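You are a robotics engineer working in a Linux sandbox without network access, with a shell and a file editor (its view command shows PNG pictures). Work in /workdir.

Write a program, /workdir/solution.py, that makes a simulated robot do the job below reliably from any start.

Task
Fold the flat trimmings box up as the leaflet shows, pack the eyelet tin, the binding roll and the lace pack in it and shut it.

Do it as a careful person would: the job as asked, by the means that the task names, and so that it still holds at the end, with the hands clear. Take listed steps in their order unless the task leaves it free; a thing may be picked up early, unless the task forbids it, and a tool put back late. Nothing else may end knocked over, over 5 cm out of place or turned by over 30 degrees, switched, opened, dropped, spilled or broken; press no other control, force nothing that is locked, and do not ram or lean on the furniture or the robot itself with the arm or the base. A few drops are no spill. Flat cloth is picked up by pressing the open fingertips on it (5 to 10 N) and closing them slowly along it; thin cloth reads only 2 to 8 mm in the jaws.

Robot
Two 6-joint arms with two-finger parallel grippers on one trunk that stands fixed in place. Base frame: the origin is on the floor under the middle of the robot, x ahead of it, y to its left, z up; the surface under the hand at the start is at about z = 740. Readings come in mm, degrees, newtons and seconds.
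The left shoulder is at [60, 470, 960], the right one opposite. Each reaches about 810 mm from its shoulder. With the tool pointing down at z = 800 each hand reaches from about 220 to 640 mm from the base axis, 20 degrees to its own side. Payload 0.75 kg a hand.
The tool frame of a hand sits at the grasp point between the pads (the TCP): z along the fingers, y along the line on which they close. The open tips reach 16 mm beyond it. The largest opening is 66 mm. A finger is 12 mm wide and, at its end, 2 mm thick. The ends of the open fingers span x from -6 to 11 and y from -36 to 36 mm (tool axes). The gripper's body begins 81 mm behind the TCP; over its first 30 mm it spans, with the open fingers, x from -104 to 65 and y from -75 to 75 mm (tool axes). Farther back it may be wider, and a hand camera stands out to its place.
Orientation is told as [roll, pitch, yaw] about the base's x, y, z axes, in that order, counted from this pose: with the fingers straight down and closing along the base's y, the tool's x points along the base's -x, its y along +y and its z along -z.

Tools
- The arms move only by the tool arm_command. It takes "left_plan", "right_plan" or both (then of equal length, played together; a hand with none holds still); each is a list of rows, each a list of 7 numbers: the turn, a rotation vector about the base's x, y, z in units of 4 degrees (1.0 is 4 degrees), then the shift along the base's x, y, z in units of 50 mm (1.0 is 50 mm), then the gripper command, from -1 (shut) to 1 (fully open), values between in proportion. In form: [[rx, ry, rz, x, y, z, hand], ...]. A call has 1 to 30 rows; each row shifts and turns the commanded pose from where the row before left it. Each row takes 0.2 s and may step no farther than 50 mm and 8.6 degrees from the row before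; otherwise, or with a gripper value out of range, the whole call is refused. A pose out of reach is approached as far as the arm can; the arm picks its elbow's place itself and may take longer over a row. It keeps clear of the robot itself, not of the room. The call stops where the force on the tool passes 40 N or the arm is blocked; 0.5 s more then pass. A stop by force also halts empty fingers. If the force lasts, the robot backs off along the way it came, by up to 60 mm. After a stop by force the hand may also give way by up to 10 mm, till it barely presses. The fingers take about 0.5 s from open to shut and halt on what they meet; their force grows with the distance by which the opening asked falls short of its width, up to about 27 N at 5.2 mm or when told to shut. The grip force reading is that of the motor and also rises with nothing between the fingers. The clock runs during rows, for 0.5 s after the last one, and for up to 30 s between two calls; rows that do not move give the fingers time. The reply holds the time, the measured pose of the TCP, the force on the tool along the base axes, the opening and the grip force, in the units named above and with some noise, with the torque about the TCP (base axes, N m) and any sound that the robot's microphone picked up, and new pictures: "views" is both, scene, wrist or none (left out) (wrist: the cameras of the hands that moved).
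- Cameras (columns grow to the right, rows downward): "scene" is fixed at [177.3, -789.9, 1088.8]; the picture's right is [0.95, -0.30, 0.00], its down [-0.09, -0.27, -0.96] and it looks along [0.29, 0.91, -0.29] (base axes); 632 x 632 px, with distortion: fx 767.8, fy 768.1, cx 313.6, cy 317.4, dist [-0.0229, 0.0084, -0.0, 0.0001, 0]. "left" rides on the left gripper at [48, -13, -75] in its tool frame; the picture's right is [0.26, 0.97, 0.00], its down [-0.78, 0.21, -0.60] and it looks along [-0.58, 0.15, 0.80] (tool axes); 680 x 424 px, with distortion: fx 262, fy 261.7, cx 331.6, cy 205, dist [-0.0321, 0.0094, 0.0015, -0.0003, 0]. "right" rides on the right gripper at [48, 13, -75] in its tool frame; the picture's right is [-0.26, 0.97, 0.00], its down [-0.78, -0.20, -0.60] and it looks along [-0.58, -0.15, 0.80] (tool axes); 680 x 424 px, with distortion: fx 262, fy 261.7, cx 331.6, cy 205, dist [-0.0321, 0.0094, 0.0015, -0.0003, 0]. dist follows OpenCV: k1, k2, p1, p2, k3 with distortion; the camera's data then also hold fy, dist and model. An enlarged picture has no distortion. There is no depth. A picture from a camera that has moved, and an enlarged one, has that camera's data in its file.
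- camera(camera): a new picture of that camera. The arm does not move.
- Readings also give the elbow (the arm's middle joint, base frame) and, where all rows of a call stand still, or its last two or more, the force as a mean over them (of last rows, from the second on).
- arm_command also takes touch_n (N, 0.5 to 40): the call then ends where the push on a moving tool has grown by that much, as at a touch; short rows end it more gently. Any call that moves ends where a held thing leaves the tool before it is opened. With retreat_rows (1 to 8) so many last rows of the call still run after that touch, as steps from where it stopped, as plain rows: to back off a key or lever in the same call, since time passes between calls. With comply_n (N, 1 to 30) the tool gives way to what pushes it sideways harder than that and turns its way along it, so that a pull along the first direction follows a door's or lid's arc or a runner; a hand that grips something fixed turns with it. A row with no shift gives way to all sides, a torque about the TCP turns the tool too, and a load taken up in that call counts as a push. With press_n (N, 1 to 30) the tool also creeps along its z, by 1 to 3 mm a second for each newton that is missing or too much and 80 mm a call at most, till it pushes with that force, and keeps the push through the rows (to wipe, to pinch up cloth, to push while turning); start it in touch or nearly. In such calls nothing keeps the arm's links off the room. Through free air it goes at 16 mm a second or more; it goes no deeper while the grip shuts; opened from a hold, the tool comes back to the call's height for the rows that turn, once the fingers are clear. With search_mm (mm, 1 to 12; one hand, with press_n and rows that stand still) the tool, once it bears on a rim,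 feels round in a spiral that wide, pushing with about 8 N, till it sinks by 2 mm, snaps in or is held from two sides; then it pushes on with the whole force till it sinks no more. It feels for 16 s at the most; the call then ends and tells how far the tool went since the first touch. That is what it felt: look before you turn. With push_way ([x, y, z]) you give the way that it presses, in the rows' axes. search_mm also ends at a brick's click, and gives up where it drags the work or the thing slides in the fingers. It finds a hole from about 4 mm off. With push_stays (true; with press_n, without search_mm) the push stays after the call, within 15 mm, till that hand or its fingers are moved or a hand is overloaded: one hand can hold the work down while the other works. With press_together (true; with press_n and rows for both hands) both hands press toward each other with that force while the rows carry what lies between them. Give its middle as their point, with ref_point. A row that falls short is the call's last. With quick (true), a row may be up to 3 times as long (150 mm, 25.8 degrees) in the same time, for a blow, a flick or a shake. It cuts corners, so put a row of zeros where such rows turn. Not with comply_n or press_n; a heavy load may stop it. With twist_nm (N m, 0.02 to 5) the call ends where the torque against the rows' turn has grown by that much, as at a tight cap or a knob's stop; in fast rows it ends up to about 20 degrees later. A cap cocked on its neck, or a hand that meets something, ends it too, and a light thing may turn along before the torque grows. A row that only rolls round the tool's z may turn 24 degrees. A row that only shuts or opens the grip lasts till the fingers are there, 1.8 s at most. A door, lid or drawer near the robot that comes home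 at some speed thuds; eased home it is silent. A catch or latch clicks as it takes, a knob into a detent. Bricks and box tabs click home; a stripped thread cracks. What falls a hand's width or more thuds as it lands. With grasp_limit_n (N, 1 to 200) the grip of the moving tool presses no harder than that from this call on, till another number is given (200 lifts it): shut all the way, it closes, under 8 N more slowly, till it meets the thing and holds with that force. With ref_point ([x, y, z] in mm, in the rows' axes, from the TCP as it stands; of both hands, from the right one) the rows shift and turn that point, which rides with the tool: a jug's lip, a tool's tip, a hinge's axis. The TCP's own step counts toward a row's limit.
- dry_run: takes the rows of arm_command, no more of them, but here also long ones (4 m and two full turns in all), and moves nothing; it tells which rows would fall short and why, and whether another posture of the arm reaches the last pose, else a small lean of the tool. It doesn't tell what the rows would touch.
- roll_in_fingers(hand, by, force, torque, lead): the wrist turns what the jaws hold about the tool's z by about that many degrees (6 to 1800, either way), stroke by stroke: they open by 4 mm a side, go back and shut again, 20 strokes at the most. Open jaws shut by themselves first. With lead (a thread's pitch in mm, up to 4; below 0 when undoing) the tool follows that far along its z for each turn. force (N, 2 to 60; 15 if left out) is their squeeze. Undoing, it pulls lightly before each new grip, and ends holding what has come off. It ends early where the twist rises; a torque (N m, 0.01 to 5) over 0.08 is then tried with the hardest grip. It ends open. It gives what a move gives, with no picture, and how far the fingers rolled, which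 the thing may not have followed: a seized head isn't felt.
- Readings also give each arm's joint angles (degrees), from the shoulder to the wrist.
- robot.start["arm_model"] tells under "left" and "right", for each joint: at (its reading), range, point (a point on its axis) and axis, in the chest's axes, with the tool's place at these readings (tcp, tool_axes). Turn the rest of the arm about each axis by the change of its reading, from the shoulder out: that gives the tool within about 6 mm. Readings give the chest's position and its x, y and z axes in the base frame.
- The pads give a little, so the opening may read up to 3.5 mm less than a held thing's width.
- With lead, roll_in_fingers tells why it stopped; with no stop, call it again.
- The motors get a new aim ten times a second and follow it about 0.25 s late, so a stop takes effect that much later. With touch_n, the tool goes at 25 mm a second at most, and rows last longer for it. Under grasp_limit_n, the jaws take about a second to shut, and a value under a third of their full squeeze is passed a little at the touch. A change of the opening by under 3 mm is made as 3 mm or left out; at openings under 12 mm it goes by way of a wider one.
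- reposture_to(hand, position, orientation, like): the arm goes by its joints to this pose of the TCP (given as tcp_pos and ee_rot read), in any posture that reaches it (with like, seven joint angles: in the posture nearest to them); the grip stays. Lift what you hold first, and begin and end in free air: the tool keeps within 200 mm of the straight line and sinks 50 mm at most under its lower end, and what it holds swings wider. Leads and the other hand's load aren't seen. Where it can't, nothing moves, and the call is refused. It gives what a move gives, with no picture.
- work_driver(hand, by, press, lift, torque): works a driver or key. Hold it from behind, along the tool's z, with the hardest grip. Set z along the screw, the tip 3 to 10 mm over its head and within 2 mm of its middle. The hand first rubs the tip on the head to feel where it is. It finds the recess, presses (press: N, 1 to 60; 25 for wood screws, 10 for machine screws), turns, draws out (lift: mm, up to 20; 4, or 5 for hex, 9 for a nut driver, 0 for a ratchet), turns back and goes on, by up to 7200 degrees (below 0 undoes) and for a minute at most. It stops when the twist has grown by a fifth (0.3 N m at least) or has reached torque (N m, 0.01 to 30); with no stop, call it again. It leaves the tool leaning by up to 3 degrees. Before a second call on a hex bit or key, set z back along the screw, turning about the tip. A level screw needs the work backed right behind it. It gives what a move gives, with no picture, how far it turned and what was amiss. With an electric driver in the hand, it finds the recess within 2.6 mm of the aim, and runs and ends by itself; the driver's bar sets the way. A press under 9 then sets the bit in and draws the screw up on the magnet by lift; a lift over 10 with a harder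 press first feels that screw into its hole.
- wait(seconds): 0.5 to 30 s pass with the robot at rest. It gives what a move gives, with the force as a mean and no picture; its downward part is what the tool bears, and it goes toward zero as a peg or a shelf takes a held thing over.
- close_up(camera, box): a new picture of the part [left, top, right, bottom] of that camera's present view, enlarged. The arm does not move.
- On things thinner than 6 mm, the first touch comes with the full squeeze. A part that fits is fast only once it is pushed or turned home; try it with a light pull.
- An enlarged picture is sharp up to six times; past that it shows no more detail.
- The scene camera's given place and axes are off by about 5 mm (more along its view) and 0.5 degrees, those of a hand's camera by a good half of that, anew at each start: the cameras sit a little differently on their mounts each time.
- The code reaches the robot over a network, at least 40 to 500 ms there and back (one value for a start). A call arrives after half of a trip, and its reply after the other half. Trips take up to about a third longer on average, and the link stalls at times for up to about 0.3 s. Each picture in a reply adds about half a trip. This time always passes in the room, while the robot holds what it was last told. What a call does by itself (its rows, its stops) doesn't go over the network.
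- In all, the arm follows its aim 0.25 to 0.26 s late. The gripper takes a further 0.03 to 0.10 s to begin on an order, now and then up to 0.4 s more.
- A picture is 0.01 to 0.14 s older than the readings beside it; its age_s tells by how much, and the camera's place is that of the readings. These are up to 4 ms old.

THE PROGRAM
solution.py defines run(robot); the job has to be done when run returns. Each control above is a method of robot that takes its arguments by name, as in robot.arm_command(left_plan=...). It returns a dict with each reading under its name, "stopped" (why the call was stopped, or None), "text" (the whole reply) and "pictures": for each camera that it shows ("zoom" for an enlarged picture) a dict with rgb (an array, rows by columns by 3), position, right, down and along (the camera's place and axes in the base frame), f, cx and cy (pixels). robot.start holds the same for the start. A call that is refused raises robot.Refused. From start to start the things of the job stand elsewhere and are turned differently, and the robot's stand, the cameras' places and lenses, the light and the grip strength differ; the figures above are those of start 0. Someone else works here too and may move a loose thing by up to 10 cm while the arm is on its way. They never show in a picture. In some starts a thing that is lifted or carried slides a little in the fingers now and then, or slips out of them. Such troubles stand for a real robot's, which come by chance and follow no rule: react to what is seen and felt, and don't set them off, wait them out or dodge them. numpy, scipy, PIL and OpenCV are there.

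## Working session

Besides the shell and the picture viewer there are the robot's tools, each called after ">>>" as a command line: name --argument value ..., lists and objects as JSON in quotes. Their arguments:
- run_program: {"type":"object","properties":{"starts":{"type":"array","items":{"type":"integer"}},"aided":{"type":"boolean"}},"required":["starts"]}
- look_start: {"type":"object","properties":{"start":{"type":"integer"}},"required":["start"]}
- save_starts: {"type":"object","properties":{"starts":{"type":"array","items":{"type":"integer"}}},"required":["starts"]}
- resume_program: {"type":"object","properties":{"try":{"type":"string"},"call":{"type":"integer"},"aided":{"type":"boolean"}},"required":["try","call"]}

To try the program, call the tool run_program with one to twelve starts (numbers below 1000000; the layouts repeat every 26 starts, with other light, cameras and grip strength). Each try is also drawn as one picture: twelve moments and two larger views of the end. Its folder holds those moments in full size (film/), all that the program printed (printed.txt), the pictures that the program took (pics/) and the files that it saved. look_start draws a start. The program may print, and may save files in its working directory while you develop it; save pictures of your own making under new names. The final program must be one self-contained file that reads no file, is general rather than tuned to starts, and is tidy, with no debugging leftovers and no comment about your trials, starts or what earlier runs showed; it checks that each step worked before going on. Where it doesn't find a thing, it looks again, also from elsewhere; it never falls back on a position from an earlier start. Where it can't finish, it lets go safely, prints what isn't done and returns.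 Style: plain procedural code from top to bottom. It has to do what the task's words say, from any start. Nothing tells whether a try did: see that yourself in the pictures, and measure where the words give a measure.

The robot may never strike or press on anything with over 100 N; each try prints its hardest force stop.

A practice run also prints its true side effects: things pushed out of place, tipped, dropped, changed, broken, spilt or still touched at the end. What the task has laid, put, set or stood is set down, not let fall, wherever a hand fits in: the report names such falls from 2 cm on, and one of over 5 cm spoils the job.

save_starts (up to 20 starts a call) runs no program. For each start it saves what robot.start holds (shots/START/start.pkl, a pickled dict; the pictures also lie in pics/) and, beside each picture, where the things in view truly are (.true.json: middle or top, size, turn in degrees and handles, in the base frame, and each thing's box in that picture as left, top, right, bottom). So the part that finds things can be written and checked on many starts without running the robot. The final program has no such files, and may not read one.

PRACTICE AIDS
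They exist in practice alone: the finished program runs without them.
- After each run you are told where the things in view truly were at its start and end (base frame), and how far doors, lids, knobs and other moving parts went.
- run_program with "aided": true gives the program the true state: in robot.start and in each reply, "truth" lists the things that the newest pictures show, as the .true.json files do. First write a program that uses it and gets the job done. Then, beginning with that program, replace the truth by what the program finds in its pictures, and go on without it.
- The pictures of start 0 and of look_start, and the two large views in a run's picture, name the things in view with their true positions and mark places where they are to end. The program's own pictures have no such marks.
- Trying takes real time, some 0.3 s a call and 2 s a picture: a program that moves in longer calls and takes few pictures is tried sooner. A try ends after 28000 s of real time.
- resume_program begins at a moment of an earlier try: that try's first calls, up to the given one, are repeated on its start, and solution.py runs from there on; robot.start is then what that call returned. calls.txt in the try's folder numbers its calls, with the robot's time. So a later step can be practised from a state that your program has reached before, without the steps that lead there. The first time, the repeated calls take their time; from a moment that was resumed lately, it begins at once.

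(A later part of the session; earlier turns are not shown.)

>>> run_program --starts '[18,24,123,125,115,116,117,118,107,104,112,119]'

```text
start 18: the program ran to its end; ended at 1602 s after 818 calls; force stops 0; side effects: none; picture: runs/110_start18/film.png
truly, at the start (base frame, mm): flat trimmings box middle [423.0, -63.0, 741.0], turned -163.0 degrees; eyelet tin middle [455.0, 218.0, 748.0], turned -86.0 degrees; flat trimmings box inside top [424.0, -65.0, 743.0], turned -163.0 degrees; binding roll middle [328.0, 167.0, 748.0], turned -145.0 degrees; lace pack middle [336.0, -397.0, 748.0], turned 103.0 degrees; flat trimmings box inner wall middle [381.0, 70.0, 741.0], turned to 0.0 degrees (shut 90.0, open 0.0); flat trimmings box wall top middle [388.0, 47.0, 741.0], turned to -0.0 degrees (shut 90.0, open 0.0); flat trimmings box front wall middle [396.0, 23.0, 741.0], turned to -0.0 degrees (shut 90.0, open 0.0); flat trimmings box right back ear middle [342.0, -183.0, 741.0], turned to 0.0 degrees (shut 90.0, open 0.0); flat trimmings box right front ear middle [287.0, -9.0, 741.0], turned to -0.0 degrees (shut 90.0, open 0.0); flat trimmings box right lid wing middle [378.0, -265.0, 741.0], turned to 0.0 degrees (shut 90.0, open 0.0); flat trimmings box back wall middle [450.0, -150.0, 741.0], turned to -0.0 degrees (shut 90.0, open 0.0); flat trimmings box lid middle [476.0, -232.0, 741.0], turned to 0.0 degrees (shut 90.0, open 0.0); flat trimmings box right side middle [315.0, -97.0, 741.0], turned to 0.0 degrees (shut 90.0, open 0.0); flat trimmings box left front ear middle [503.0, 59.0, 741.0], turned to -0.0 degrees (shut 90.0, open 0.0); flat trimmings box lid flap middle [500.0, -309.0, 741.0], turned to 0.0 degrees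 (shut 90.0, open 0.0)
truly, at the end (base frame, mm): flat trimmings box middle [422.0, 37.0, 741.0], turned 149.0 degrees; eyelet tin middle [473.0, 27.0, 751.0], turned -117.0 degrees; flat trimmings box inside top [421.0, 36.0, 743.0], turned 149.0 degrees; binding roll middle [392.0, 77.0, 751.0], turned -145.0 degrees; flat trimmings box right front ear middle [401.0, 127.0, 763.0], turned to 89.5 degrees (shut 90.0, open 0.0); flat trimmings box wall top middle [456.0, 94.0, 785.0], turned to 87.4 degrees (shut 90.0, open 0.0); flat trimmings box left back ear middle [445.0, -54.0, 763.0], turned to 89.4 degrees (shut 90.0, open 0.0); flat trimmings box back wall middle [386.0, -23.0, 763.0], turned to 87.2 degrees (shut 90.0, open 0.0); flat trimmings box front wall middle [458.0, 97.0, 763.0], turned to 89.3 degrees (shut 90.0, open 0.0); flat trimmings box inner wall middle [454.0, 91.0, 764.0], turned to 91.7 degrees (shut 90.0, open 0.0); flat trimmings box lid flap middle [452.0, 87.0, 764.0], turned to 85.3 degrees (shut 90.0, open 0.0); flat trimmings box right side middle [344.0, 85.0, 763.0], turned to 89.5 degrees (shut 90.0, open 0.0); flat trimmings box right lid wing middle [348.0, 77.0, 767.0], turned to 100.1 degrees (shut 90.0, open 0.0); flat trimmings box left lid wing middle [492.0, -11.0, 767.0], turned to 96.4 degrees (shut 90.0, open 0.0); flat trimmings box lid middle [418.0, 31.0, 783.0], turned to 94.2 degrees (shut 90.0, open 0.0); flat trimmings box left side middle [500.0, -10.0, 763.0], turned to 90.1 degrees (shut 90.0, open 0.0)
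truly, parts that move: flat trimmings box inner wall turns from 90 (shut) to 0 (open) degrees: 0 at the start, -5 to 109.9 on the way, 91.7 at the end; flat trimmings box wall top turns from 90 (shut) to 0 (open) degrees: -0 at the start, -0 to 114.4 on the way, 87.4 at the end; flat trimmings box front wall turns from 90 (shut) to 0 (open) degrees: -0 at the start, -0.2 to 90.6 on the way, 89.3 at the end; flat trimmings box right back ear turns from 90 (shut) to 0 (open) degrees: 0 at the start, -36.8 to 149 on the way, 89.3 at the end; flat trimmings box right front ear turns from 90 (shut) to 0 (open) degrees: -0 at the start, -36.8 to 151.9 on the way, 89.5 at the end; flat trimmings box right lid wing turns from 90 (shut) to 0 (open) degrees: 0 at the start, 0 to 172 on the way, 100.1 at the end; flat trimmings box back wall turns from 90 (shut) to 0 (open) degrees: -0 at the start, -0.5 to 90.6 on the way, 87.2 at the end; flat trimmings box lid turns from 90 (shut) to 0 (open) degrees: 0 at the start, -0.2 to 94.3 on the way, 94.2 at the end
The box is folded, packed and shut.

start 24: the program ran to its end; ended at 1847 s after 847 calls; force stops 0; side effects: none; picture: runs/110_start24/film.png
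truly, at the start (base frame, mm): flat trimmings box middle [468.0, 67.0, 741.0], turned 172.0 degrees; eyelet tin middle [641.0, 229.0, 748.0], turned -158.0 degrees; flat trimmings box inside top [468.0, 65.0, 743.0], turned 172.0 degrees; binding roll middle [437.0, 328.0, 748.0], turned -75.0 degrees; lace pack middle [463.0, -320.0, 748.0], turned 107.0 degrees; flat trimmings box right lid wing middle [341.0, -96.0, 741.0], turned to 0.0 degrees (shut 90.0, open 0.0); flat trimmings box right front ear middle [370.0, 175.0, 741.0], turned to -0.0 degrees (shut 90.0, open 0.0); flat trimmings box right back ear middle [344.0, -6.0, 741.0], turned to 0.0 degrees (shut 90.0, open 0.0); flat trimmings box lid middle [443.0, -108.0, 741.0], turned to 0.0 degrees (shut 90.0, open 0.0); flat trimmings box lid flap middle [431.0, -188.0, 741.0], turned to 0.0 degrees (shut 90.0, open 0.0); flat trimmings box right side middle [357.0, 83.0, 741.0], turned to 0.0 degrees (shut 90.0, open 0.0); flat trimmings box wall top middle [485.0, 181.0, 741.0], turned to -0.0 degrees (shut 90.0, open 0.0); flat trimmings box inner wall middle [489.0, 205.0, 741.0], turned to 0.0 degrees (shut 90.0, open 0.0); flat trimmings box front wall middle [482.0, 156.0, 741.0], turned to -0.0 degrees (shut 90.0, open 0.0); flat trimmings box back wall middle [455.0, -23.0, 741.0], turned to -0.0 degrees (shut 90.0, open 0.0); flat trimmings box left lid wing middle [545.0, -125.0, 741.0], turned to 0.0 degrees (shut 90.0, open 0.0)
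truly, at the end (base frame, mm): flat trimmings box middle [413.0, 36.0, 741.0], turned 151.0 degrees; eyelet tin middle [466.0, 28.0, 751.0], turned -158.0 degrees; flat trimmings box inside top [413.0, 35.0, 743.0], turned 151.0 degrees; binding roll middle [382.0, 76.0, 751.0], turned -89.0 degrees; lace pack middle [407.0, 24.0, 751.0], turned 60.0 degrees; flat trimmings box wall top middle [445.0, 94.0, 785.0], turned to 89.2 degrees (shut 90.0, open 0.0); flat trimmings box left back ear middle [440.0, -54.0, 763.0], turned to 89.4 degrees (shut 90.0, open 0.0); flat trimmings box back wall middle [380.0, -25.0, 763.0], turned to 87.0 degrees (shut 90.0, open 0.0); flat trimmings box front wall middle [447.0, 97.0, 763.0], turned to 89.3 degrees (shut 90.0, open 0.0); flat trimmings box lid flap middle [441.0, 87.0, 768.0], turned to 86.8 degrees (shut 90.0, open 0.0); flat trimmings box inner wall middle [443.0, 91.0, 763.0], turned to 89.8 degrees (shut 90.0, open 0.0); flat trimmings box right lid wing middle [336.0, 73.0, 769.0], turned to 94.6 degrees (shut 90.0, open 0.0); flat trimmings box right side middle [333.0, 80.0, 763.0], turned to 89.6 degrees (shut 90.0, open 0.0); flat trimmings box lid middle [410.0, 30.0, 785.0], turned to 92.6 degrees (shut 90.0, open 0.0); flat trimmings box left lid wing middle [486.0, -9.0, 769.0], turned to 96.7 degrees (shut 90.0, open 0.0); flat trimmings box left side middle [494.0, -8.0, 763.0], turned to 90.4 degrees (shut 90.0, open 0.0)
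truly, parts that move: flat trimmings box right lid wing turns from 90 (shut) to 0 (open) degrees: 0 at the start, 0 to 162.3 on the way, 94.6 at the end; flat trimmings box right front ear turns from 90 (shut) to 0 (open) degrees: -0 at the start, -27.2 to 151.3 on the way, 89.5 at the end; flat trimmings box right back ear turns from 90 (shut) to 0 (open) degrees: 0 at the start, -27.1 to 150.4 on the way, 89.3 at the end; flat trimmings box lid turns from 90 (shut) to 0 (open) degrees: 0 at the start, -0.2 to 92.8 on the way, 92.6 at the end; flat trimmings box lid flap turns from 90 (shut) to 0 (open) degrees: 0 at the start, 0 to 134.2 on the way, 86.8 at the end; flat trimmings box right side turns from 90 (shut) to 0 (open) degrees: 0 at the start, 0 to 145.8 on the way, 89.6 at the end; flat trimmings box wall top turns from 90 (shut) to 0 (open) degrees: -0 at the start, -0 to 105.9 on the way, 89.2 at the end; flat trimmings box inner wall turns from 90 (shut) to 0 (open) degrees: 0 at the start, -2.7 to 108.4 on the way, 89.8 at the end
The box is folded, packed and shut.

start 123: the program ran to its end; ended at 1529 s after 866 calls; force stops 1, the hardest at 40 N; side effects: none; picture: runs/110_start123/film.png
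truly, at the start (base frame, mm): flat trimmings box middle [433.0, -38.0, 741.0], turned -160.0 degrees; eyelet tin middle [339.0, 228.0, 748.0], turned 161.0 degrees; flat trimmings box inside top [433.0, -39.0, 743.0], turned -160.0 degrees; binding roll middle [423.0, 260.0, 748.0], turned -110.0 degrees; lace pack middle [346.0, -332.0, 748.0], turned 27.0 degrees; flat trimmings box inner wall middle [385.0, 94.0, 741.0], turned to 0.0 degrees (shut 90.0, open 0.0); flat trimmings box wall top middle [393.0, 71.0, 741.0], turned to -0.0 degrees (shut 90.0, open 0.0); flat trimmings box front wall middle [402.0, 48.0, 741.0], turned to -0.0 degrees (shut 90.0, open 0.0); flat trimmings box right front ear middle [295.0, 11.0, 741.0], turned to -0.0 degrees (shut 90.0, open 0.0); flat trimmings box right back ear middle [357.0, -161.0, 741.0], turned to 0.0 degrees (shut 90.0, open 0.0); flat trimmings box right side middle [326.0, -76.0, 741.0], turned to 0.0 degrees (shut 90.0, open 0.0); flat trimmings box left front ear middle [507.0, 88.0, 741.0], turned to -0.0 degrees (shut 90.0, open 0.0); flat trimmings box right lid wing middle [397.0, -241.0, 741.0], turned to 0.0 degrees (shut 90.0, open 0.0); flat trimmings box back wall middle [464.0, -123.0, 741.0], turned to -0.0 degrees (shut 90.0, open 0.0); flat trimmings box lid middle [493.0, -203.0, 741.0], turned to -0.0 degrees (shut 90.0, open 0.0); flat trimmings box left side middle [539.0, 1.0, 741.0], turned to 0.0 degrees (shut 90.0, open 0.0)
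truly, at the end (base frame, mm): flat trimmings box middle [412.0, 38.0, 741.0], turned 151.0 degrees; eyelet tin middle [465.0, 28.0, 751.0], turned 162.0 degrees; flat trimmings box inside top [412.0, 37.0, 743.0], turned 151.0 degrees; binding roll middle [382.0, 77.0, 751.0], turned -109.0 degrees; flat trimmings box left back ear middle [439.0, -52.0, 763.0], turned to 89.4 degrees (shut 90.0, open 0.0); flat trimmings box wall top middle [444.0, 96.0, 785.0], turned to 87.1 degrees (shut 90.0, open 0.0); flat trimmings box back wall middle [378.0, -23.0, 763.0], turned to 87.2 degrees (shut 90.0, open 0.0); flat trimmings box front wall middle [446.0, 99.0, 763.0], turned to 89.3 degrees (shut 90.0, open 0.0); flat trimmings box inner wall middle [443.0, 93.0, 764.0], turned to 91.9 degrees (shut 90.0, open 0.0); flat trimmings box right side middle [332.0, 83.0, 763.0], turned to 89.6 degrees (shut 90.0, open 0.0); flat trimmings box lid middle [409.0, 32.0, 782.0], turned to 94.8 degrees (shut 90.0, open 0.0); flat trimmings box left lid wing middle [484.0, -7.0, 766.0], turned to 97.4 degrees (shut 90.0, open 0.0); flat trimmings box left side middle [492.0, -6.0, 763.0], turned to 90.5 degrees (shut 90.0, open 0.0); leaflet middle [743.0, -147.0, 873.0], turned -84.0 degrees
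truly, parts that move: flat trimmings box inner wall turns from 90 (shut) to 0 (open) degrees: 0 at the start, -2.2 to 109.4 on the way, 91.9 at the end; flat trimmings box wall top turns from 90 (shut) to 0 (open) degrees: -0 at the start, -0 to 106.9 on the way, 87.1 at the end; flat trimmings box front wall turns from 90 (shut) to 0 (open) degrees: -0 at the start, -0.2 to 91.1 on the way, 89.3 at the end; flat trimmings box right front ear turns from 90 (shut) to 0 (open) degrees: -0 at the start, -30.3 to 150.3 on the way, 89.5 at the end; flat trimmings box right back ear turns from 90 (shut) to 0 (open) degrees: 0 at the start, -30.3 to 153 on the way, 90.1 at the end; flat trimmings box right side turns from 90 (shut) to 0 (open) degrees: 0 at the start, 0 to 147.1 on the way, 89.6 at the end; flat trimmings box left front ear turns from 90 (shut) to 0 (open) degrees: -0 at the start, -73.6 to 149.7 on the way, 89.6 at the end; flat trimmings box right lid wing turns from 90 (shut) to 0 (open) degrees: 0 at the start, 0 to 172 on the way, 98.7 at the end
fold the near side up: stopped in row 2 (left hand): the force on the tool passed its limit at 40 N (the readings are from after the stop); the commanded pose is now the measured one
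The box is folded, packed and shut.

start 125: the program ran to its end; ended at 1574 s after 817 calls; force stops 0; side effects: none; picture: runs/110_start125/film.png
truly, at the start (base frame, mm): flat trimmings box middle [400.0, 88.0, 741.0], turned 171.0 degrees; eyelet tin middle [376.0, 305.0, 748.0], turned 10.0 degrees; flat trimmings box inside top [399.0, 86.0, 743.0], turned 171.0 degrees; binding roll middle [612.0, 255.0, 748.0], turned 131.0 degrees; lace pack middle [370.0, -305.0, 748.0], turned 179.0 degrees; flat trimmings box right lid wing middle [269.0, -72.0, 741.0], turned to 0.0 degrees (shut 90.0, open 0.0); flat trimmings box right back ear middle [274.0, 17.0, 741.0], turned to 0.0 degrees (shut 90.0, open 0.0); flat trimmings box lid middle [371.0, -86.0, 741.0], turned to -0.0 degrees (shut 90.0, open 0.0); flat trimmings box right front ear middle [303.0, 198.0, 741.0], turned to -0.0 degrees (shut 90.0, open 0.0); flat trimmings box back wall middle [385.0, -2.0, 741.0], turned to -0.0 degrees (shut 90.0, open 0.0); flat trimmings box wall top middle [419.0, 202.0, 741.0], turned to -0.0 degrees (shut 90.0, open 0.0); flat trimmings box inner wall middle [423.0, 226.0, 741.0], turned to 0.0 degrees (shut 90.0, open 0.0); flat trimmings box front wall middle [415.0, 177.0, 741.0], turned to -0.0 degrees (shut 90.0, open 0.0); flat trimmings box lid flap middle [358.0, -166.0, 741.0], turned to 0.0 degrees (shut 90.0, open 0.0); flat trimmings box right side middle [288.0, 106.0, 741.0], turned to 0.0 degrees (shut 90.0, open 0.0); flat trimmings box left lid wing middle [472.0, -106.0, 741.0], turned to 0.0 degrees (shut 90.0, open 0.0)
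truly, at the end (base frame, mm): flat trimmings box middle [422.0, 38.0, 741.0], turned 150.0 degrees; flat trimmings box inside top [421.0, 36.0, 743.0], turned 150.0 degrees; binding roll middle [388.0, 79.0, 751.0], turned 131.0 degrees; flat trimmings box right front ear middle [400.0, 127.0, 763.0], turned to 89.5 degrees (shut 90.0, open 0.0); flat trimmings box wall top middle [455.0, 95.0, 785.0], turned to 88.1 degrees (shut 90.0, open 0.0); flat trimmings box front wall middle [457.0, 97.0, 763.0], turned to 89.3 degrees (shut 90.0, open 0.0); flat trimmings box inner wall middle [453.0, 91.0, 764.0], turned to 91.0 degrees (shut 90.0, open 0.0); flat trimmings box back wall middle [386.0, -23.0, 763.0], turned to 87.2 degrees (shut 90.0, open 0.0); flat trimmings box right side middle [343.0, 84.0, 763.0], turned to 89.6 degrees (shut 90.0, open 0.0); flat trimmings box right lid wing middle [346.0, 77.0, 767.0], turned to 95.8 degrees (shut 90.0, open 0.0); flat trimmings box lid middle [418.0, 31.0, 783.0], turned to 94.4 degrees (shut 90.0, open 0.0); flat trimmings box left lid wing middle [493.0, -10.0, 767.0], turned to 95.7 degrees (shut 90.0, open 0.0); flat trimmings box left side middle [501.0, -9.0, 763.0], turned to 89.6 degrees (shut 90.0, open 0.0); leaflet middle [760.0, -92.0, 873.0], turned -94.0 degrees
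truly, parts that move: flat trimmings box right lid wing turns from 90 (shut) to 0 (open) degrees: 0 at the start, 0 to 165.5 on the way, 95.8 at the end; flat trimmings box right back ear turns from 90 (shut) to 0 (open) degrees: 0 at the start, -28 to 152.6 on the way, 89.3 at the end; flat trimmings box lid turns from 90 (shut) to 0 (open) degrees: -0 at the start, -0.2 to 94.4 on the way, 94.4 at the end; flat trimmings box right front ear turns from 90 (shut) to 0 (open) degrees: -0 at the start, -28 to 151.6 on the way, 89.5 at the end; flat trimmings box back wall turns from 90 (shut) to 0 (open) degrees: -0 at the start, -0.5 to 90.6 on the way, 87.2 at the end; flat trimmings box wall top turns from 90 (shut) to 0 (open) degrees: -0 at the start, -0 to 103.8 on the way, 88.1 at the end; flat trimmings box inner wall turns from 90 (shut) to 0 (open) degrees: 0 at the start, -1.2 to 109.5 on the way, 91 at the end; flat trimmings box front wall turns from 90 (shut) to 0 (open) degrees: -0 at the start, -0.2 to 90.7 on the way, 89.3 at the end
put the eyelet tin aside: the eyelet tin was missed
The box is folded, packed and shut.

start 115: the program ran to its end; ended at 1561 s after 818 calls; force stops 0; side effects: none; picture: runs/110_start115/film.png
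truly, at the start (base frame, mm): flat trimmings box middle [432.0, -6.0, 741.0], turned -155.0 degrees; eyelet tin middle [339.0, 248.0, 748.0], turned -1.0 degrees; flat trimmings box inside top [433.0, -8.0, 743.0], turned -155.0 degrees; binding roll middle [578.0, 341.0, 748.0], turned -50.0 degrees; lace pack middle [563.0, -360.0, 748.0], turned -56.0 degrees; flat trimmings box right side middle [329.0, -54.0, 741.0], turned to 0.0 degrees (shut 90.0, open 0.0); flat trimmings box right back ear middle [367.0, -136.0, 741.0], turned to 0.0 degrees (shut 90.0, open 0.0); flat trimmings box back wall middle [470.0, -89.0, 741.0], turned to -0.0 degrees (shut 90.0, open 0.0); flat trimmings box right front ear middle [290.0, 30.0, 741.0], turned to -0.0 degrees (shut 90.0, open 0.0); flat trimmings box right lid wing middle [413.0, -212.0, 741.0], turned to 0.0 degrees (shut 90.0, open 0.0); flat trimmings box inner wall middle [373.0, 121.0, 741.0], turned to 0.0 degrees (shut 90.0, open 0.0); flat trimmings box wall top middle [383.0, 98.0, 741.0], turned to -0.0 degrees (shut 90.0, open 0.0); flat trimmings box front wall middle [394.0, 76.0, 741.0], turned to -0.0 degrees (shut 90.0, open 0.0); flat trimmings box lid middle [506.0, -166.0, 741.0], turned to 0.0 degrees (shut 90.0, open 0.0); flat trimmings box left front ear middle [495.0, 125.0, 741.0], turned to -0.0 degrees (shut 90.0, open 0.0); flat trimmings box left side middle [534.0, 41.0, 741.0], turned to 0.0 degrees (shut 90.0, open 0.0)
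truly, at the end (base frame, mm): flat trimmings box middle [417.0, 33.0, 741.0], turned 151.0 degrees; flat trimmings box inside top [416.0, 32.0, 743.0], turned 151.0 degrees; binding roll middle [386.0, 72.0, 751.0], turned -49.0 degrees; lace pack middle [410.0, 21.0, 751.0], turned 61.0 degrees; flat trimmings box right front ear middle [393.0, 122.0, 763.0], turned to 89.5 degrees (shut 90.0, open 0.0); flat trimmings box wall top middle [449.0, 91.0, 785.0], turned to 90.1 degrees (shut 90.0, open 0.0); flat trimmings box back wall middle [382.0, -28.0, 763.0], turned to 87.3 degrees (shut 90.0, open 0.0); flat trimmings box front wall middle [451.0, 94.0, 763.0], turned to 89.3 degrees (shut 90.0, open 0.0); flat trimmings box inner wall middle [447.0, 88.0, 763.0], turned to 88.9 degrees (shut 90.0, open 0.0); flat trimmings box lid flap middle [445.0, 84.0, 763.0], turned to 84.7 degrees (shut 90.0, open 0.0); flat trimmings box right side middle [337.0, 78.0, 763.0], turned to 89.5 degrees (shut 90.0, open 0.0); flat trimmings box right lid wing middle [340.0, 71.0, 766.0], turned to 97.5 degrees (shut 90.0, open 0.0); flat trimmings box left lid wing middle [489.0, -13.0, 766.0], turned to 95.5 degrees (shut 90.0, open 0.0); flat trimmings box lid middle [413.0, 27.0, 782.0], turned to 94.8 degrees (shut 90.0, open 0.0); flat trimmings box left side middle [497.0, -12.0, 763.0], turned to 89.9 degrees (shut 90.0, open 0.0); flat trimmings box right back ear middle [326.0, 9.0, 763.0], turned to 89.5 degrees (shut 90.0, open 0.0)
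truly, parts that move: flat trimmings box right side turns from 90 (shut) to 0 (open) degrees: 0 at the start, 0 to 146.3 on the way, 89.5 at the end; flat trimmings box right back ear turns from 90 (shut) to 0 (open) degrees: 0 at the start, -27.9 to 153.9 on the way, 89.5 at the end; flat trimmings box back wall turns from 90 (shut) to 0 (open) degrees: -0 at the start, -0.4 to 90.6 on the way, 87.3 at the end; flat trimmings box right front ear turns from 90 (shut) to 0 (open) degrees: -0 at the start, -27.9 to 153.2 on the way, 89.5 at the end; flat trimmings box right lid wing turns from 90 (shut) to 0 (open) degrees: 0 at the start, 0 to 170.5 on the way, 97.5 at the end; flat trimmings box inner wall turns from 90 (shut) to 0 (open) degrees: 0 at the start, -3.8 to 108.3 on the way, 88.9 at the end; flat trimmings box wall top turns from 90 (shut) to 0 (open) degrees: -0 at the start, -0 to 109.6 on the way, 90.1 at the end; flat trimmings box front wall turns from 90 (shut) to 0 (open) degrees: -0 at the start, -0.2 to 90.7 on the way, 89.3 at the end
pack the eyelet tin: the eyelet tin was missed
pack the eyelet tin: left hand out of reach, approached as far as the arm can: row 1 (row 1: the arm would meet the robot's body; short by 4.0 mm and 0.0 degrees)
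The box is folded, packed and shut.

start 116: the program ran to its end; ended at 1492 s after 759 calls; force stops 0; side effects: none; picture: runs/110_start116/film.png
truly, at the start (base frame, mm): flat trimmings box middle [473.0, -41.0, 741.0], turned 16.0 degrees; eyelet tin middle [585.0, 226.0, 748.0], turned 68.0 degrees; flat trimmings box inside top [472.0, -40.0, 743.0], turned 16.0 degrees; binding roll middle [534.0, 325.0, 748.0], turned -151.0 degrees; lace pack middle [640.0, -329.0, 748.0], turned 112.0 degrees; flat trimmings box lid flap middle [404.0, 207.0, 741.0], turned to 0.0 degrees (shut 90.0, open 0.0); flat trimmings box left side middle [364.0, -71.0, 741.0], turned to 0.0 degrees (shut 90.0, open 0.0); flat trimmings box lid middle [426.0, 129.0, 741.0], turned to 0.0 degrees (shut 90.0, open 0.0); flat trimmings box left lid wing middle [326.0, 104.0, 741.0], turned to 0.0 degrees (shut 90.0, open 0.0); flat trimmings box left back ear middle [340.0, 16.0, 741.0], turned to 0.0 degrees (shut 90.0, open 0.0); flat trimmings box left front ear middle [389.0, -161.0, 741.0], turned to -0.0 degrees (shut 90.0, open 0.0); flat trimmings box right lid wing middle [524.0, 159.0, 741.0], turned to 0.0 degrees (shut 90.0, open 0.0); flat trimmings box back wall middle [448.0, 46.0, 741.0], turned to -0.0 degrees (shut 90.0, open 0.0); flat trimmings box front wall middle [497.0, -129.0, 741.0], turned to -0.0 degrees (shut 90.0, open 0.0); flat trimmings box wall top middle [504.0, -153.0, 741.0], turned to -0.0 degrees (shut 90.0, open 0.0); flat trimmings box right back ear middle [557.0, 76.0, 741.0], turned to 0.0 degrees (shut 90.0, open 0.0)
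truly, at the end (base frame, mm): flat trimmings box middle [428.0, -28.0, 741.0], turned 31.0 degrees; flat trimmings box inside top [427.0, -27.0, 743.0], turned 31.0 degrees; binding roll middle [385.0, -23.0, 751.0], turned -37.0 degrees; flat trimmings box left front ear middle [407.0, -118.0, 763.0], turned to 89.5 degrees (shut 90.0, open 0.0); flat trimmings box wall top middle [462.0, -85.0, 785.0], turned to 88.4 degrees (shut 90.0, open 0.0); flat trimmings box right back ear middle [452.0, 63.0, 763.0], turned to 89.3 degrees (shut 90.0, open 0.0); flat trimmings box back wall middle [392.0, 32.0, 763.0], turned to 87.0 degrees (shut 90.0, open 0.0); flat trimmings box front wall middle [464.0, -88.0, 763.0], turned to 89.3 degrees (shut 90.0, open 0.0); flat trimmings box lid flap middle [458.0, -78.0, 768.0], turned to 86.6 degrees (shut 90.0, open 0.0); flat trimmings box inner wall middle [460.0, -82.0, 764.0], turned to 90.6 degrees (shut 90.0, open 0.0); flat trimmings box left lid wing middle [352.0, -69.0, 769.0], turned to 93.6 degrees (shut 90.0, open 0.0); flat trimmings box left side middle [350.0, -76.0, 763.0], turned to 89.3 degrees (shut 90.0, open 0.0); flat trimmings box right lid wing middle [499.0, 19.0, 769.0], turned to 95.8 degrees (shut 90.0, open 0.0); flat trimmings box lid middle [425.0, -22.0, 785.0], turned to 92.8 degrees (shut 90.0, open 0.0); flat trimmings box right side middle [507.0, 19.0, 763.0], turned to 89.3 degrees (shut 90.0, open 0.0); flat trimmings box left back ear middle [337.0, -7.0, 763.0], turned to 89.3 degrees (shut 90.0, open 0.0)
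truly, parts that move: flat trimmings box lid flap turns from 90 (shut) to 0 (open) degrees: 0 at the start, 0 to 132.2 on the way, 86.6 at the end; flat trimmings box left side turns from 90 (shut) to 0 (open) degrees: 0 at the start, 0 to 145.5 on the way, 89.3 at the end; flat trimmings box lid turns from 90 (shut) to 0 (open) degrees: 0 at the start, -0.3 to 93 on the way, 92.8 at the end; flat trimmings box left lid wing turns from 90 (shut) to 0 (open) degrees: 0 at the start, 0 to 161.7 on the way, 93.6 at the end; flat trimmings box left back ear turns from 90 (shut) to 0 (open) degrees: 0 at the start, -26.2 to 149.9 on the way, 89.3 at the end; flat trimmings box left front ear turns from 90 (shut) to 0 (open) degrees: -0 at the start, -26.3 to 153.8 on the way, 89.5 at the end; flat trimmings box right lid wing turns from 90 (shut) to 0 (open) degrees: 0 at the start, 0 to 165.9 on the way, 95.8 at the end; flat trimmings box back wall turns from 90 (shut) to 0 (open) degrees: -0 at the start, -0.6 to 90.6 on the way, 87 at the end
The box is folded, packed and shut.

start 117: the program ran to its end; ended at 1740 s after 882 calls; force stops 0; side effects: none; picture: runs/110_start117/film.png
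truly, at the start (base frame, mm): flat trimmings box middle [369.0, -16.0, 741.0], turned -34.0 degrees; eyelet tin middle [531.0, 287.0, 748.0], turned 35.0 degrees; flat trimmings box inside top [370.0, -14.0, 743.0], turned -34.0 degrees; binding roll middle [290.0, 377.0, 748.0], turned -54.0 degrees; lace pack middle [440.0, -303.0, 748.0], turned 158.0 degrees; flat trimmings box left lid wing middle [383.0, 191.0, 741.0], turned to 0.0 degrees (shut 90.0, open 0.0); flat trimmings box front wall middle [318.0, -91.0, 741.0], turned to -0.0 degrees (shut 90.0, open 0.0); flat trimmings box wall top middle [304.0, -112.0, 741.0], turned to -0.0 degrees (shut 90.0, open 0.0); flat trimmings box lid middle [467.0, 131.0, 741.0], turned to 0.0 degrees (shut 90.0, open 0.0); flat trimmings box inner wall middle [291.0, -132.0, 741.0], turned to 0.0 degrees (shut 90.0, open 0.0); flat trimmings box lid flap middle [512.0, 198.0, 741.0], turned to 0.0 degrees (shut 90.0, open 0.0); flat trimmings box left back ear middle [325.0, 122.0, 741.0], turned to 0.0 degrees (shut 90.0, open 0.0); flat trimmings box right front ear middle [411.0, -156.0, 741.0], turned to -0.0 degrees (shut 90.0, open 0.0); flat trimmings box back wall middle [419.0, 60.0, 741.0], turned to -0.0 degrees (shut 90.0, open 0.0); flat trimmings box right side middle [463.0, -79.0, 741.0], turned to 0.0 degrees (shut 90.0, open 0.0); flat trimmings box left front ear middle [223.0, -30.0, 741.0], turned to -0.0 degrees (shut 90.0, open 0.0)
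truly, at the end (base frame, mm): flat trimmings box middle [418.0, -32.0, 741.0], turned 30.0 degrees; flat trimmings box inside top [417.0, -31.0, 743.0], turned 30.0 degrees; binding roll middle [376.0, -29.0, 751.0], turned -97.0 degrees; flat trimmings box left front ear middle [396.0, -122.0, 763.0], turned to 89.5 degrees (shut 90.0, open 0.0); flat trimmings box wall top middle [451.0, -90.0, 785.0], turned to 88.8 degrees (shut 90.0, open 0.0); flat trimmings box back wall middle [383.0, 28.0, 763.0], turned to 87.1 degrees (shut 90.0, open 0.0); flat trimmings box front wall middle [453.0, -92.0, 763.0], turned to 89.3 degrees (shut 90.0, open 0.0); flat trimmings box lid flap middle [447.0, -82.0, 767.0], turned to 86.5 degrees (shut 90.0, open 0.0); flat trimmings box left lid wing middle [342.0, -72.0, 768.0], turned to 97.2 degrees (shut 90.0, open 0.0); flat trimmings box left side middle [339.0, -79.0, 763.0], turned to 89.6 degrees (shut 90.0, open 0.0); flat trimmings box lid middle [414.0, -26.0, 784.0], turned to 93.0 degrees (shut 90.0, open 0.0); flat trimmings box right lid wing middle [489.0, 14.0, 768.0], turned to 97.5 degrees (shut 90.0, open 0.0); flat trimmings box right side middle [497.0, 14.0, 763.0], turned to 90.4 degrees (shut 90.0, open 0.0); leaflet middle [771.0, 129.0, 873.0], turned -93.0 degrees
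truly, parts that move: flat trimmings box left lid wing turns from 90 (shut) to 0 (open) degrees: 0 at the start, 0 to 169.2 on the way, 97.2 at the end; flat trimmings box front wall turns from 90 (shut) to 0 (open) degrees: -0 at the start, -0.2 to 90.8 on the way, 89.3 at the end; flat trimmings box wall top turns from 90 (shut) to 0 (open) degrees: -0 at the start, -0 to 115.5 on the way, 88.8 at the end; flat trimmings box lid turns from 90 (shut) to 0 (open) degrees: 0 at the start, -0.3 to 93.4 on the way, 93 at the end; flat trimmings box inner wall turns from 90 (shut) to 0 (open) degrees: 0 at the start, -7.5 to 109.5 on the way, 90.2 at the end; flat trimmings box lid flap turns from 90 (shut) to 0 (open) degrees: 0 at the start, 0 to 134.8 on the way, 86.5 at the end; flat trimmings box left back ear turns from 90 (shut) to 0 (open) degrees: 0 at the start, -29 to 149.2 on the way, 89.3 at the end; flat trimmings box right front ear turns from 90 (shut) to 0 (open) degrees: -0 at the start, -73.7 to 150.9 on the way, 89.6 at the end
The box is folded, packed and shut.

start 118: the program ran to its end; ended at 1681 s after 866 calls; force stops 0; side effects: none; picture: runs/110_start118/film.png
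truly, at the start (base frame, mm): flat trimmings box middle [480.0, -144.0, 741.0], turned 19.0 degrees; eyelet tin middle [595.0, 287.0, 748.0], turned -75.0 degrees; flat trimmings box inside top [479.0, -143.0, 743.0], turned 19.0 degrees; binding roll middle [502.0, 170.0, 748.0], turned -160.0 degrees; lace pack middle [572.0, -345.0, 748.0], turned -153.0 degrees; flat trimmings box lid flap middle [396.0, 99.0, 741.0], turned to 0.0 degrees (shut 90.0, open 0.0); flat trimmings box lid middle [422.0, 22.0, 741.0], turned to 0.0 degrees (shut 90.0, open 0.0); flat trimmings box right lid wing middle [519.0, 58.0, 741.0], turned to 0.0 degrees (shut 90.0, open 0.0); flat trimmings box left lid wing middle [324.0, -9.0, 741.0], turned to 0.0 degrees (shut 90.0, open 0.0); flat trimmings box left side middle [373.0, -181.0, 741.0], turned to 0.0 degrees (shut 90.0, open 0.0); flat trimmings box left front ear middle [403.0, -269.0, 741.0], turned to -0.0 degrees (shut 90.0, open 0.0); flat trimmings box left back ear middle [344.0, -96.0, 741.0], turned to 0.0 degrees (shut 90.0, open 0.0); flat trimmings box back wall middle [450.0, -59.0, 741.0], turned to -0.0 degrees (shut 90.0, open 0.0); flat trimmings box front wall middle [509.0, -230.0, 741.0], turned to -0.0 degrees (shut 90.0, open 0.0); flat trimmings box right back ear middle [557.0, -22.0, 741.0], turned to 0.0 degrees (shut 90.0, open 0.0); flat trimmings box wall top middle [517.0, -254.0, 741.0], turned to -0.0 degrees (shut 90.0, open 0.0)
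truly, at the end (base frame, mm): flat trimmings box middle [421.0, -35.0, 741.0], turned 31.0 degrees; flat trimmings box inside top [420.0, -33.0, 743.0], turned 31.0 degrees; binding roll middle [379.0, -36.0, 751.0], turned -67.0 degrees; flat trimmings box left front ear middle [400.0, -124.0, 763.0], turned to 89.5 degrees (shut 90.0, open 0.0); flat trimmings box wall top middle [455.0, -91.0, 784.0], turned to 94.9 degrees (shut 90.0, open 0.0); flat trimmings box right back ear middle [444.0, 56.0, 763.0], turned to 89.4 degrees (shut 90.0, open 0.0); flat trimmings box back wall middle [384.0, 25.0, 763.0], turned to 87.3 degrees (shut 90.0, open 0.0); flat trimmings box front wall middle [457.0, -94.0, 763.0], turned to 89.4 degrees (shut 90.0, open 0.0); flat trimmings box inner wall middle [453.0, -88.0, 763.0], turned to 84.1 degrees (shut 90.0, open 0.0); flat trimmings box lid flap middle [451.0, -84.0, 761.0], turned to 83.9 degrees (shut 90.0, open 0.0); flat trimmings box left side middle [342.0, -82.0, 763.0], turned to 89.9 degrees (shut 90.0, open 0.0); flat trimmings box left lid wing middle [346.0, -74.0, 765.0], turned to 100.1 degrees (shut 90.0, open 0.0); flat trimmings box lid middle [417.0, -29.0, 781.0], turned to 95.6 degrees (shut 90.0, open 0.0); flat trimmings box right lid wing middle [491.0, 14.0, 765.0], turned to 96.5 degrees (shut 90.0, open 0.0); flat trimmings box right side middle [499.0, 13.0, 763.0], turned to 90.2 degrees (shut 90.0, open 0.0)
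truly, parts that move: flat trimmings box lid flap turns from 90 (shut) to 0 (open) degrees: 0 at the start, 0 to 125.6 on the way, 83.9 at the end; flat trimmings box lid turns from 90 (shut) to 0 (open) degrees: 0 at the start, -0.3 to 95.6 on the way, 95.6 at the end; flat trimmings box right lid wing turns from 90 (shut) to 0 (open) degrees: 0 at the start, 0 to 166.5 on the way, 96.5 at the end; flat trimmings box left lid wing turns from 90 (shut) to 0 (open) degrees: 0 at the start, 0 to 172 on the way, 100.1 at the end; flat trimmings box left side turns from 90 (shut) to 0 (open) degrees: 0 at the start, 0 to 149.9 on the way, 89.9 at the end; flat trimmings box left front ear turns from 90 (shut) to 0 (open) degrees: -0 at the start, -42.1 to 149.3 on the way, 89.5 at the end; flat trimmings box left back ear turns from 90 (shut) to 0 (open) degrees: 0 at the start, -42.1 to 152.7 on the way, 89.4 at the end; flat trimmings box back wall turns from 90 (shut) to 0 (open) degrees: -0 at the start, -0.4 to 90.6 on the way, 87.3 at the end
The box is folded, packed and shut.

start 107: the program ran to its end; ended at 1657 s after 779 calls; force stops 0; side effects: none; picture: runs/110_start107/film.png
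truly, at the start (base frame, mm): flat trimmings box middle [426.0, -73.0, 741.0], turned 7.0 degrees; eyelet tin middle [518.0, 302.0, 748.0], turned -46.0 degrees; flat trimmings box inside top [426.0, -71.0, 743.0], turned 7.0 degrees; binding roll middle [367.0, 329.0, 748.0], turned -154.0 degrees; lace pack middle [424.0, -354.0, 748.0], turned -29.0 degrees; flat trimmings box front wall middle [437.0, -163.0, 741.0], turned to -0.0 degrees (shut 90.0, open 0.0); flat trimmings box wall top middle [440.0, -188.0, 741.0], turned to -0.0 degrees (shut 90.0, open 0.0); flat trimmings box left front ear middle [325.0, -178.0, 741.0], turned to -0.0 degrees (shut 90.0, open 0.0); flat trimmings box inner wall middle [443.0, -212.0, 741.0], turned to 0.0 degrees (shut 90.0, open 0.0); flat trimmings box left side middle [314.0, -86.0, 741.0], turned to 0.0 degrees (shut 90.0, open 0.0); flat trimmings box right front ear middle [550.0, -152.0, 741.0], turned to -0.0 degrees (shut 90.0, open 0.0); flat trimmings box back wall middle [416.0, 17.0, 741.0], turned to -0.0 degrees (shut 90.0, open 0.0); flat trimmings box left back ear middle [304.0, 3.0, 741.0], turned to 0.0 degrees (shut 90.0, open 0.0); flat trimmings box right side middle [539.0, -59.0, 741.0], turned to 0.0 degrees (shut 90.0, open 0.0); flat trimmings box left lid wing middle [303.0, 93.0, 741.0], turned to 0.0 degrees (shut 90.0, open 0.0); flat trimmings box lid flap middle [396.0, 183.0, 741.0], turned to 0.0 degrees (shut 90.0, open 0.0)
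truly, at the end (base frame, mm): flat trimmings box middle [419.0, -31.0, 741.0], turned 33.0 degrees; flat trimmings box inside top [418.0, -29.0, 743.0], turned 33.0 degrees; binding roll middle [376.0, -26.0, 751.0], turned -107.0 degrees; flat trimmings box left front ear middle [400.0, -121.0, 763.0], turned to 89.5 degrees (shut 90.0, open 0.0); flat trimmings box wall top middle [455.0, -87.0, 785.0], turned to 86.2 degrees (shut 90.0, open 0.0); flat trimmings box right back ear middle [440.0, 61.0, 763.0], turned to 89.4 degrees (shut 90.0, open 0.0); flat trimmings box front wall middle [456.0, -89.0, 763.0], turned to 89.3 degrees (shut 90.0, open 0.0); flat trimmings box back wall middle [381.0, 28.0, 763.0], turned to 87.2 degrees (shut 90.0, open 0.0); flat trimmings box inner wall middle [453.0, -83.0, 764.0], turned to 92.8 degrees (shut 90.0, open 0.0); flat trimmings box left side middle [342.0, -80.0, 763.0], turned to 89.6 degrees (shut 90.0, open 0.0); flat trimmings box lid flap middle [450.0, -80.0, 764.0], turned to 85.3 degrees (shut 90.0, open 0.0); flat trimmings box left lid wing middle [345.0, -72.0, 767.0], turned to 99.1 degrees (shut 90.0, open 0.0); flat trimmings box right lid wing middle [488.0, 19.0, 767.0], turned to 99.2 degrees (shut 90.0, open 0.0); flat trimmings box lid middle [415.0, -25.0, 783.0], turned to 94.3 degrees (shut 90.0, open 0.0); flat trimmings box right side middle [496.0, 18.0, 763.0], turned to 90.0 degrees (shut 90.0, open 0.0); leaflet middle [728.0, 85.0, 873.0], turned -80.0 degrees
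truly, parts that move: flat trimmings box front wall turns from 90 (shut) to 0 (open) degrees: -0 at the start, -0.2 to 90.7 on the way, 89.3 at the end; flat trimmings box wall top turns from 90 (shut) to 0 (open) degrees: -0 at the start, -0 to 114.1 on the way, 86.2 at the end; flat trimmings box left front ear turns from 90 (shut) to 0 (open) degrees: -0 at the start, -36.7 to 148.9 on the way, 89.5 at the end; flat trimmings box inner wall turns from 90 (shut) to 0 (open) degrees: 0 at the start, -6.6 to 108.3 on the way, 92.8 at the end; flat trimmings box left side turns from 90 (shut) to 0 (open) degrees: 0 at the start, 0 to 148.6 on the way, 89.6 at the end; flat trimmings box right front ear turns from 90 (shut) to 0 (open) degrees: -0 at the start, -74 to 149.2 on the way, 89.5 at the end; flat trimmings box back wall turns from 90 (shut) to 0 (open) degrees: -0 at the start, -0.3 to 90.6 on the way, 87.2 at the end; flat trimmings box left back ear turns from 90 (shut) to 0 (open) degrees: 0 at the start, -36.6 to 149.2 on the way, 89.3 at the end
The box is folded, packed and shut.

start 104: the program ran to its end; ended at 1549 s after 775 calls; force stops 0; side effects: none; picture: runs/110_start104/film.png
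truly, at the start (base frame, mm): flat trimmings box middle [456.0, 21.0, 741.0], turned 35.0 degrees; eyelet tin middle [456.0, 381.0, 748.0], turned -119.0 degrees; flat trimmings box inside top [455.0, 23.0, 743.0], turned 35.0 degrees; binding roll middle [567.0, 344.0, 748.0], turned -175.0 degrees; lace pack middle [427.0, -292.0, 748.0], turned 143.0 degrees; flat trimmings box lid middle [356.0, 166.0, 741.0], turned to -0.0 degrees (shut 90.0, open 0.0); flat trimmings box lid flap middle [310.0, 233.0, 741.0], turned to 0.0 degrees (shut 90.0, open 0.0); flat trimmings box right lid wing middle [439.0, 227.0, 741.0], turned to 0.0 degrees (shut 90.0, open 0.0); flat trimmings box back wall middle [404.0, 96.0, 741.0], turned to -0.0 degrees (shut 90.0, open 0.0); flat trimmings box left lid wing middle [269.0, 110.0, 741.0], turned to 0.0 degrees (shut 90.0, open 0.0); flat trimmings box right back ear middle [498.0, 160.0, 741.0], turned to 0.0 degrees (shut 90.0, open 0.0); flat trimmings box left back ear middle [312.0, 31.0, 741.0], turned to 0.0 degrees (shut 90.0, open 0.0); flat trimmings box left side middle [363.0, -43.0, 741.0], turned to 0.0 degrees (shut 90.0, open 0.0); flat trimmings box left front ear middle [416.0, -119.0, 741.0], turned to -0.0 degrees (shut 90.0, open 0.0); flat trimmings box right side middle [549.0, 86.0, 741.0], turned to 0.0 degrees (shut 90.0, open 0.0); flat trimmings box front wall middle [507.0, -53.0, 741.0], turned to -0.0 degrees (shut 90.0, open 0.0)
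truly, at the end (base frame, mm): flat trimmings box middle [422.0, -34.0, 741.0], turned 32.0 degrees; flat trimmings box inside top [421.0, -33.0, 743.0], turned 32.0 degrees; binding roll middle [380.0, -31.0, 751.0], turned -85.0 degrees; lace pack middle [434.0, -55.0, 751.0], turned -148.0 degrees; flat trimmings box left front ear middle [402.0, -124.0, 763.0], turned to 89.5 degrees (shut 90.0, open 0.0); flat trimmings box wall top middle [456.0, -90.0, 785.0], turned to 84.6 degrees (shut 90.0, open 0.0); flat trimmings box right back ear middle [444.0, 57.0, 763.0], turned to 89.4 degrees (shut 90.0, open 0.0); flat trimmings box back wall middle [385.0, 25.0, 763.0], turned to 87.8 degrees (shut 90.0, open 0.0); flat trimmings box front wall middle [458.0, -93.0, 763.0], turned to 89.3 degrees (shut 90.0, open 0.0); flat trimmings box inner wall middle [454.0, -87.0, 764.0], turned to 94.4 degrees (shut 90.0, open 0.0); flat trimmings box left side middle [344.0, -82.0, 763.0], turned to 89.5 degrees (shut 90.0, open 0.0); flat trimmings box lid flap middle [452.0, -83.0, 762.0], turned to 85.0 degrees (shut 90.0, open 0.0); flat trimmings box left lid wing middle [347.0, -75.0, 766.0], turned to 98.4 degrees (shut 90.0, open 0.0); flat trimmings box right lid wing middle [492.0, 15.0, 766.0], turned to 96.0 degrees (shut 90.0, open 0.0); flat trimmings box lid middle [418.0, -28.0, 782.0], turned to 94.6 degrees (shut 90.0, open 0.0); flat trimmings box right side middle [500.0, 14.0, 763.0], turned to 89.5 degrees (shut 90.0, open 0.0)
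truly, parts that move: flat trimmings box lid turns from 90 (shut) to 0 (open) degrees: -0 at the start, -0.3 to 94.6 on the way, 94.6 at the end; flat trimmings box lid flap turns from 90 (shut) to 0 (open) degrees: 0 at the start, 0 to 125.4 on the way, 85 at the end; flat trimmings box right lid wing turns from 90 (shut) to 0 (open) degrees: 0 at the start, 0 to 166.1 on the way, 96 at the end; flat trimmings box back wall turns from 90 (shut) to 0 (open) degrees: -0 at the start, -0.4 to 90.6 on the way, 87.8 at the end; flat trimmings box left lid wing turns from 90 (shut) to 0 (open) degrees: 0 at the start, 0 to 170.7 on the way, 98.4 at the end; flat trimmings box right back ear turns from 90 (shut) to 0 (open) degrees: 0 at the start, -40.6 to 149.9 on the way, 89.4 at the end; flat trimmings box left back ear turns from 90 (shut) to 0 (open) degrees: 0 at the start, -29.4 to 154.9 on the way, 89.4 at the end; flat trimmings box left side turns from 90 (shut) to 0 (open) degrees: 0 at the start, 0 to 147 on the way, 89.5 at the end
The box is folded, packed and shut.

start 112: the program crashed; ended at 124 s after 43 calls; force stops 0; side effects: none; picture: runs/110_start112/film.png
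truly, at the start (base frame, mm): flat trimmings box middle [448.0, 152.0, 741.0], turned -176.0 degrees; eyelet tin middle [513.0, 417.0, 748.0], turned 45.0 degrees; flat trimmings box inside top [448.0, 151.0, 743.0], turned -176.0 degrees; binding roll middle [417.0, 370.0, 748.0], turned 169.0 degrees; lace pack middle [659.0, -201.0, 748.0], turned 55.0 degrees; flat trimmings box inner wall middle [438.0, 292.0, 741.0], turned to 0.0 degrees (shut 90.0, open 0.0); flat trimmings box wall top middle [440.0, 268.0, 741.0], turned to -0.0 degrees (shut 90.0, open 0.0); flat trimmings box right front ear middle [329.0, 237.0, 741.0], turned to -0.0 degrees (shut 90.0, open 0.0); flat trimmings box front wall middle [441.0, 243.0, 741.0], turned to -0.0 degrees (shut 90.0, open 0.0); flat trimmings box right lid wing middle [358.0, -33.0, 741.0], turned to 0.0 degrees (shut 90.0, open 0.0); flat trimmings box right back ear middle [342.0, 55.0, 741.0], turned to 0.0 degrees (shut 90.0, open 0.0); flat trimmings box right side middle [335.0, 144.0, 741.0], turned to 0.0 degrees (shut 90.0, open 0.0); flat trimmings box left front ear middle [554.0, 253.0, 741.0], turned to -0.0 degrees (shut 90.0, open 0.0); flat trimmings box lid middle [460.0, -23.0, 741.0], turned to -0.0 degrees (shut 90.0, open 0.0); flat trimmings box back wall middle [454.0, 62.0, 741.0], turned to -0.0 degrees (shut 90.0, open 0.0); flat trimmings box lid flap middle [466.0, -104.0, 741.0], turned to 0.0 degrees (shut 90.0, open 0.0)
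truly, at the end (base frame, mm): flat trimmings box middle [448.0, 152.0, 741.0], turned -176.0 degrees; eyelet tin middle [513.0, 417.0, 748.0], turned 45.0 degrees; flat trimmings box inside top [448.0, 151.0, 743.0], turned -176.0 degrees; binding roll middle [417.0, 370.0, 748.0], turned 169.0 degrees; lace pack middle [659.0, -201.0, 748.0], turned 55.0 degrees; flat trimmings box wall top middle [440.0, 268.0, 741.0], turned to -0.0 degrees (shut 90.0, open 0.0); flat trimmings box inner wall middle [438.0, 292.0, 741.0], turned to 0.0 degrees (shut 90.0, open 0.0); flat trimmings box front wall middle [441.0, 243.0, 741.0], turned to -0.0 degrees (shut 90.0, open 0.0); flat trimmings box right front ear middle [329.0, 237.0, 741.0], turned to -0.0 degrees (shut 90.0, open 0.0); flat trimmings box left front ear middle [554.0, 253.0, 741.0], turned to -0.0 degrees (shut 90.0, open 0.0); flat trimmings box right side middle [335.0, 144.0, 741.0], turned to 0.0 degrees (shut 90.0, open 0.0); flat trimmings box left side middle [561.0, 160.0, 741.0], turned to 0.0 degrees (shut 90.0, open 0.0); flat trimmings box back wall middle [454.0, 62.0, 741.0], turned to -0.0 degrees (shut 90.0, open 0.0); flat trimmings box right back ear middle [342.0, 55.0, 741.0], turned to 0.0 degrees (shut 90.0, open 0.0); flat trimmings box lid flap middle [466.0, -104.0, 741.0], turned to 0.0 degrees (shut 90.0, open 0.0); flat trimmings box left back ear middle [567.0, 71.0, 741.0], turned to 0.0 degrees (shut 90.0, open 0.0)
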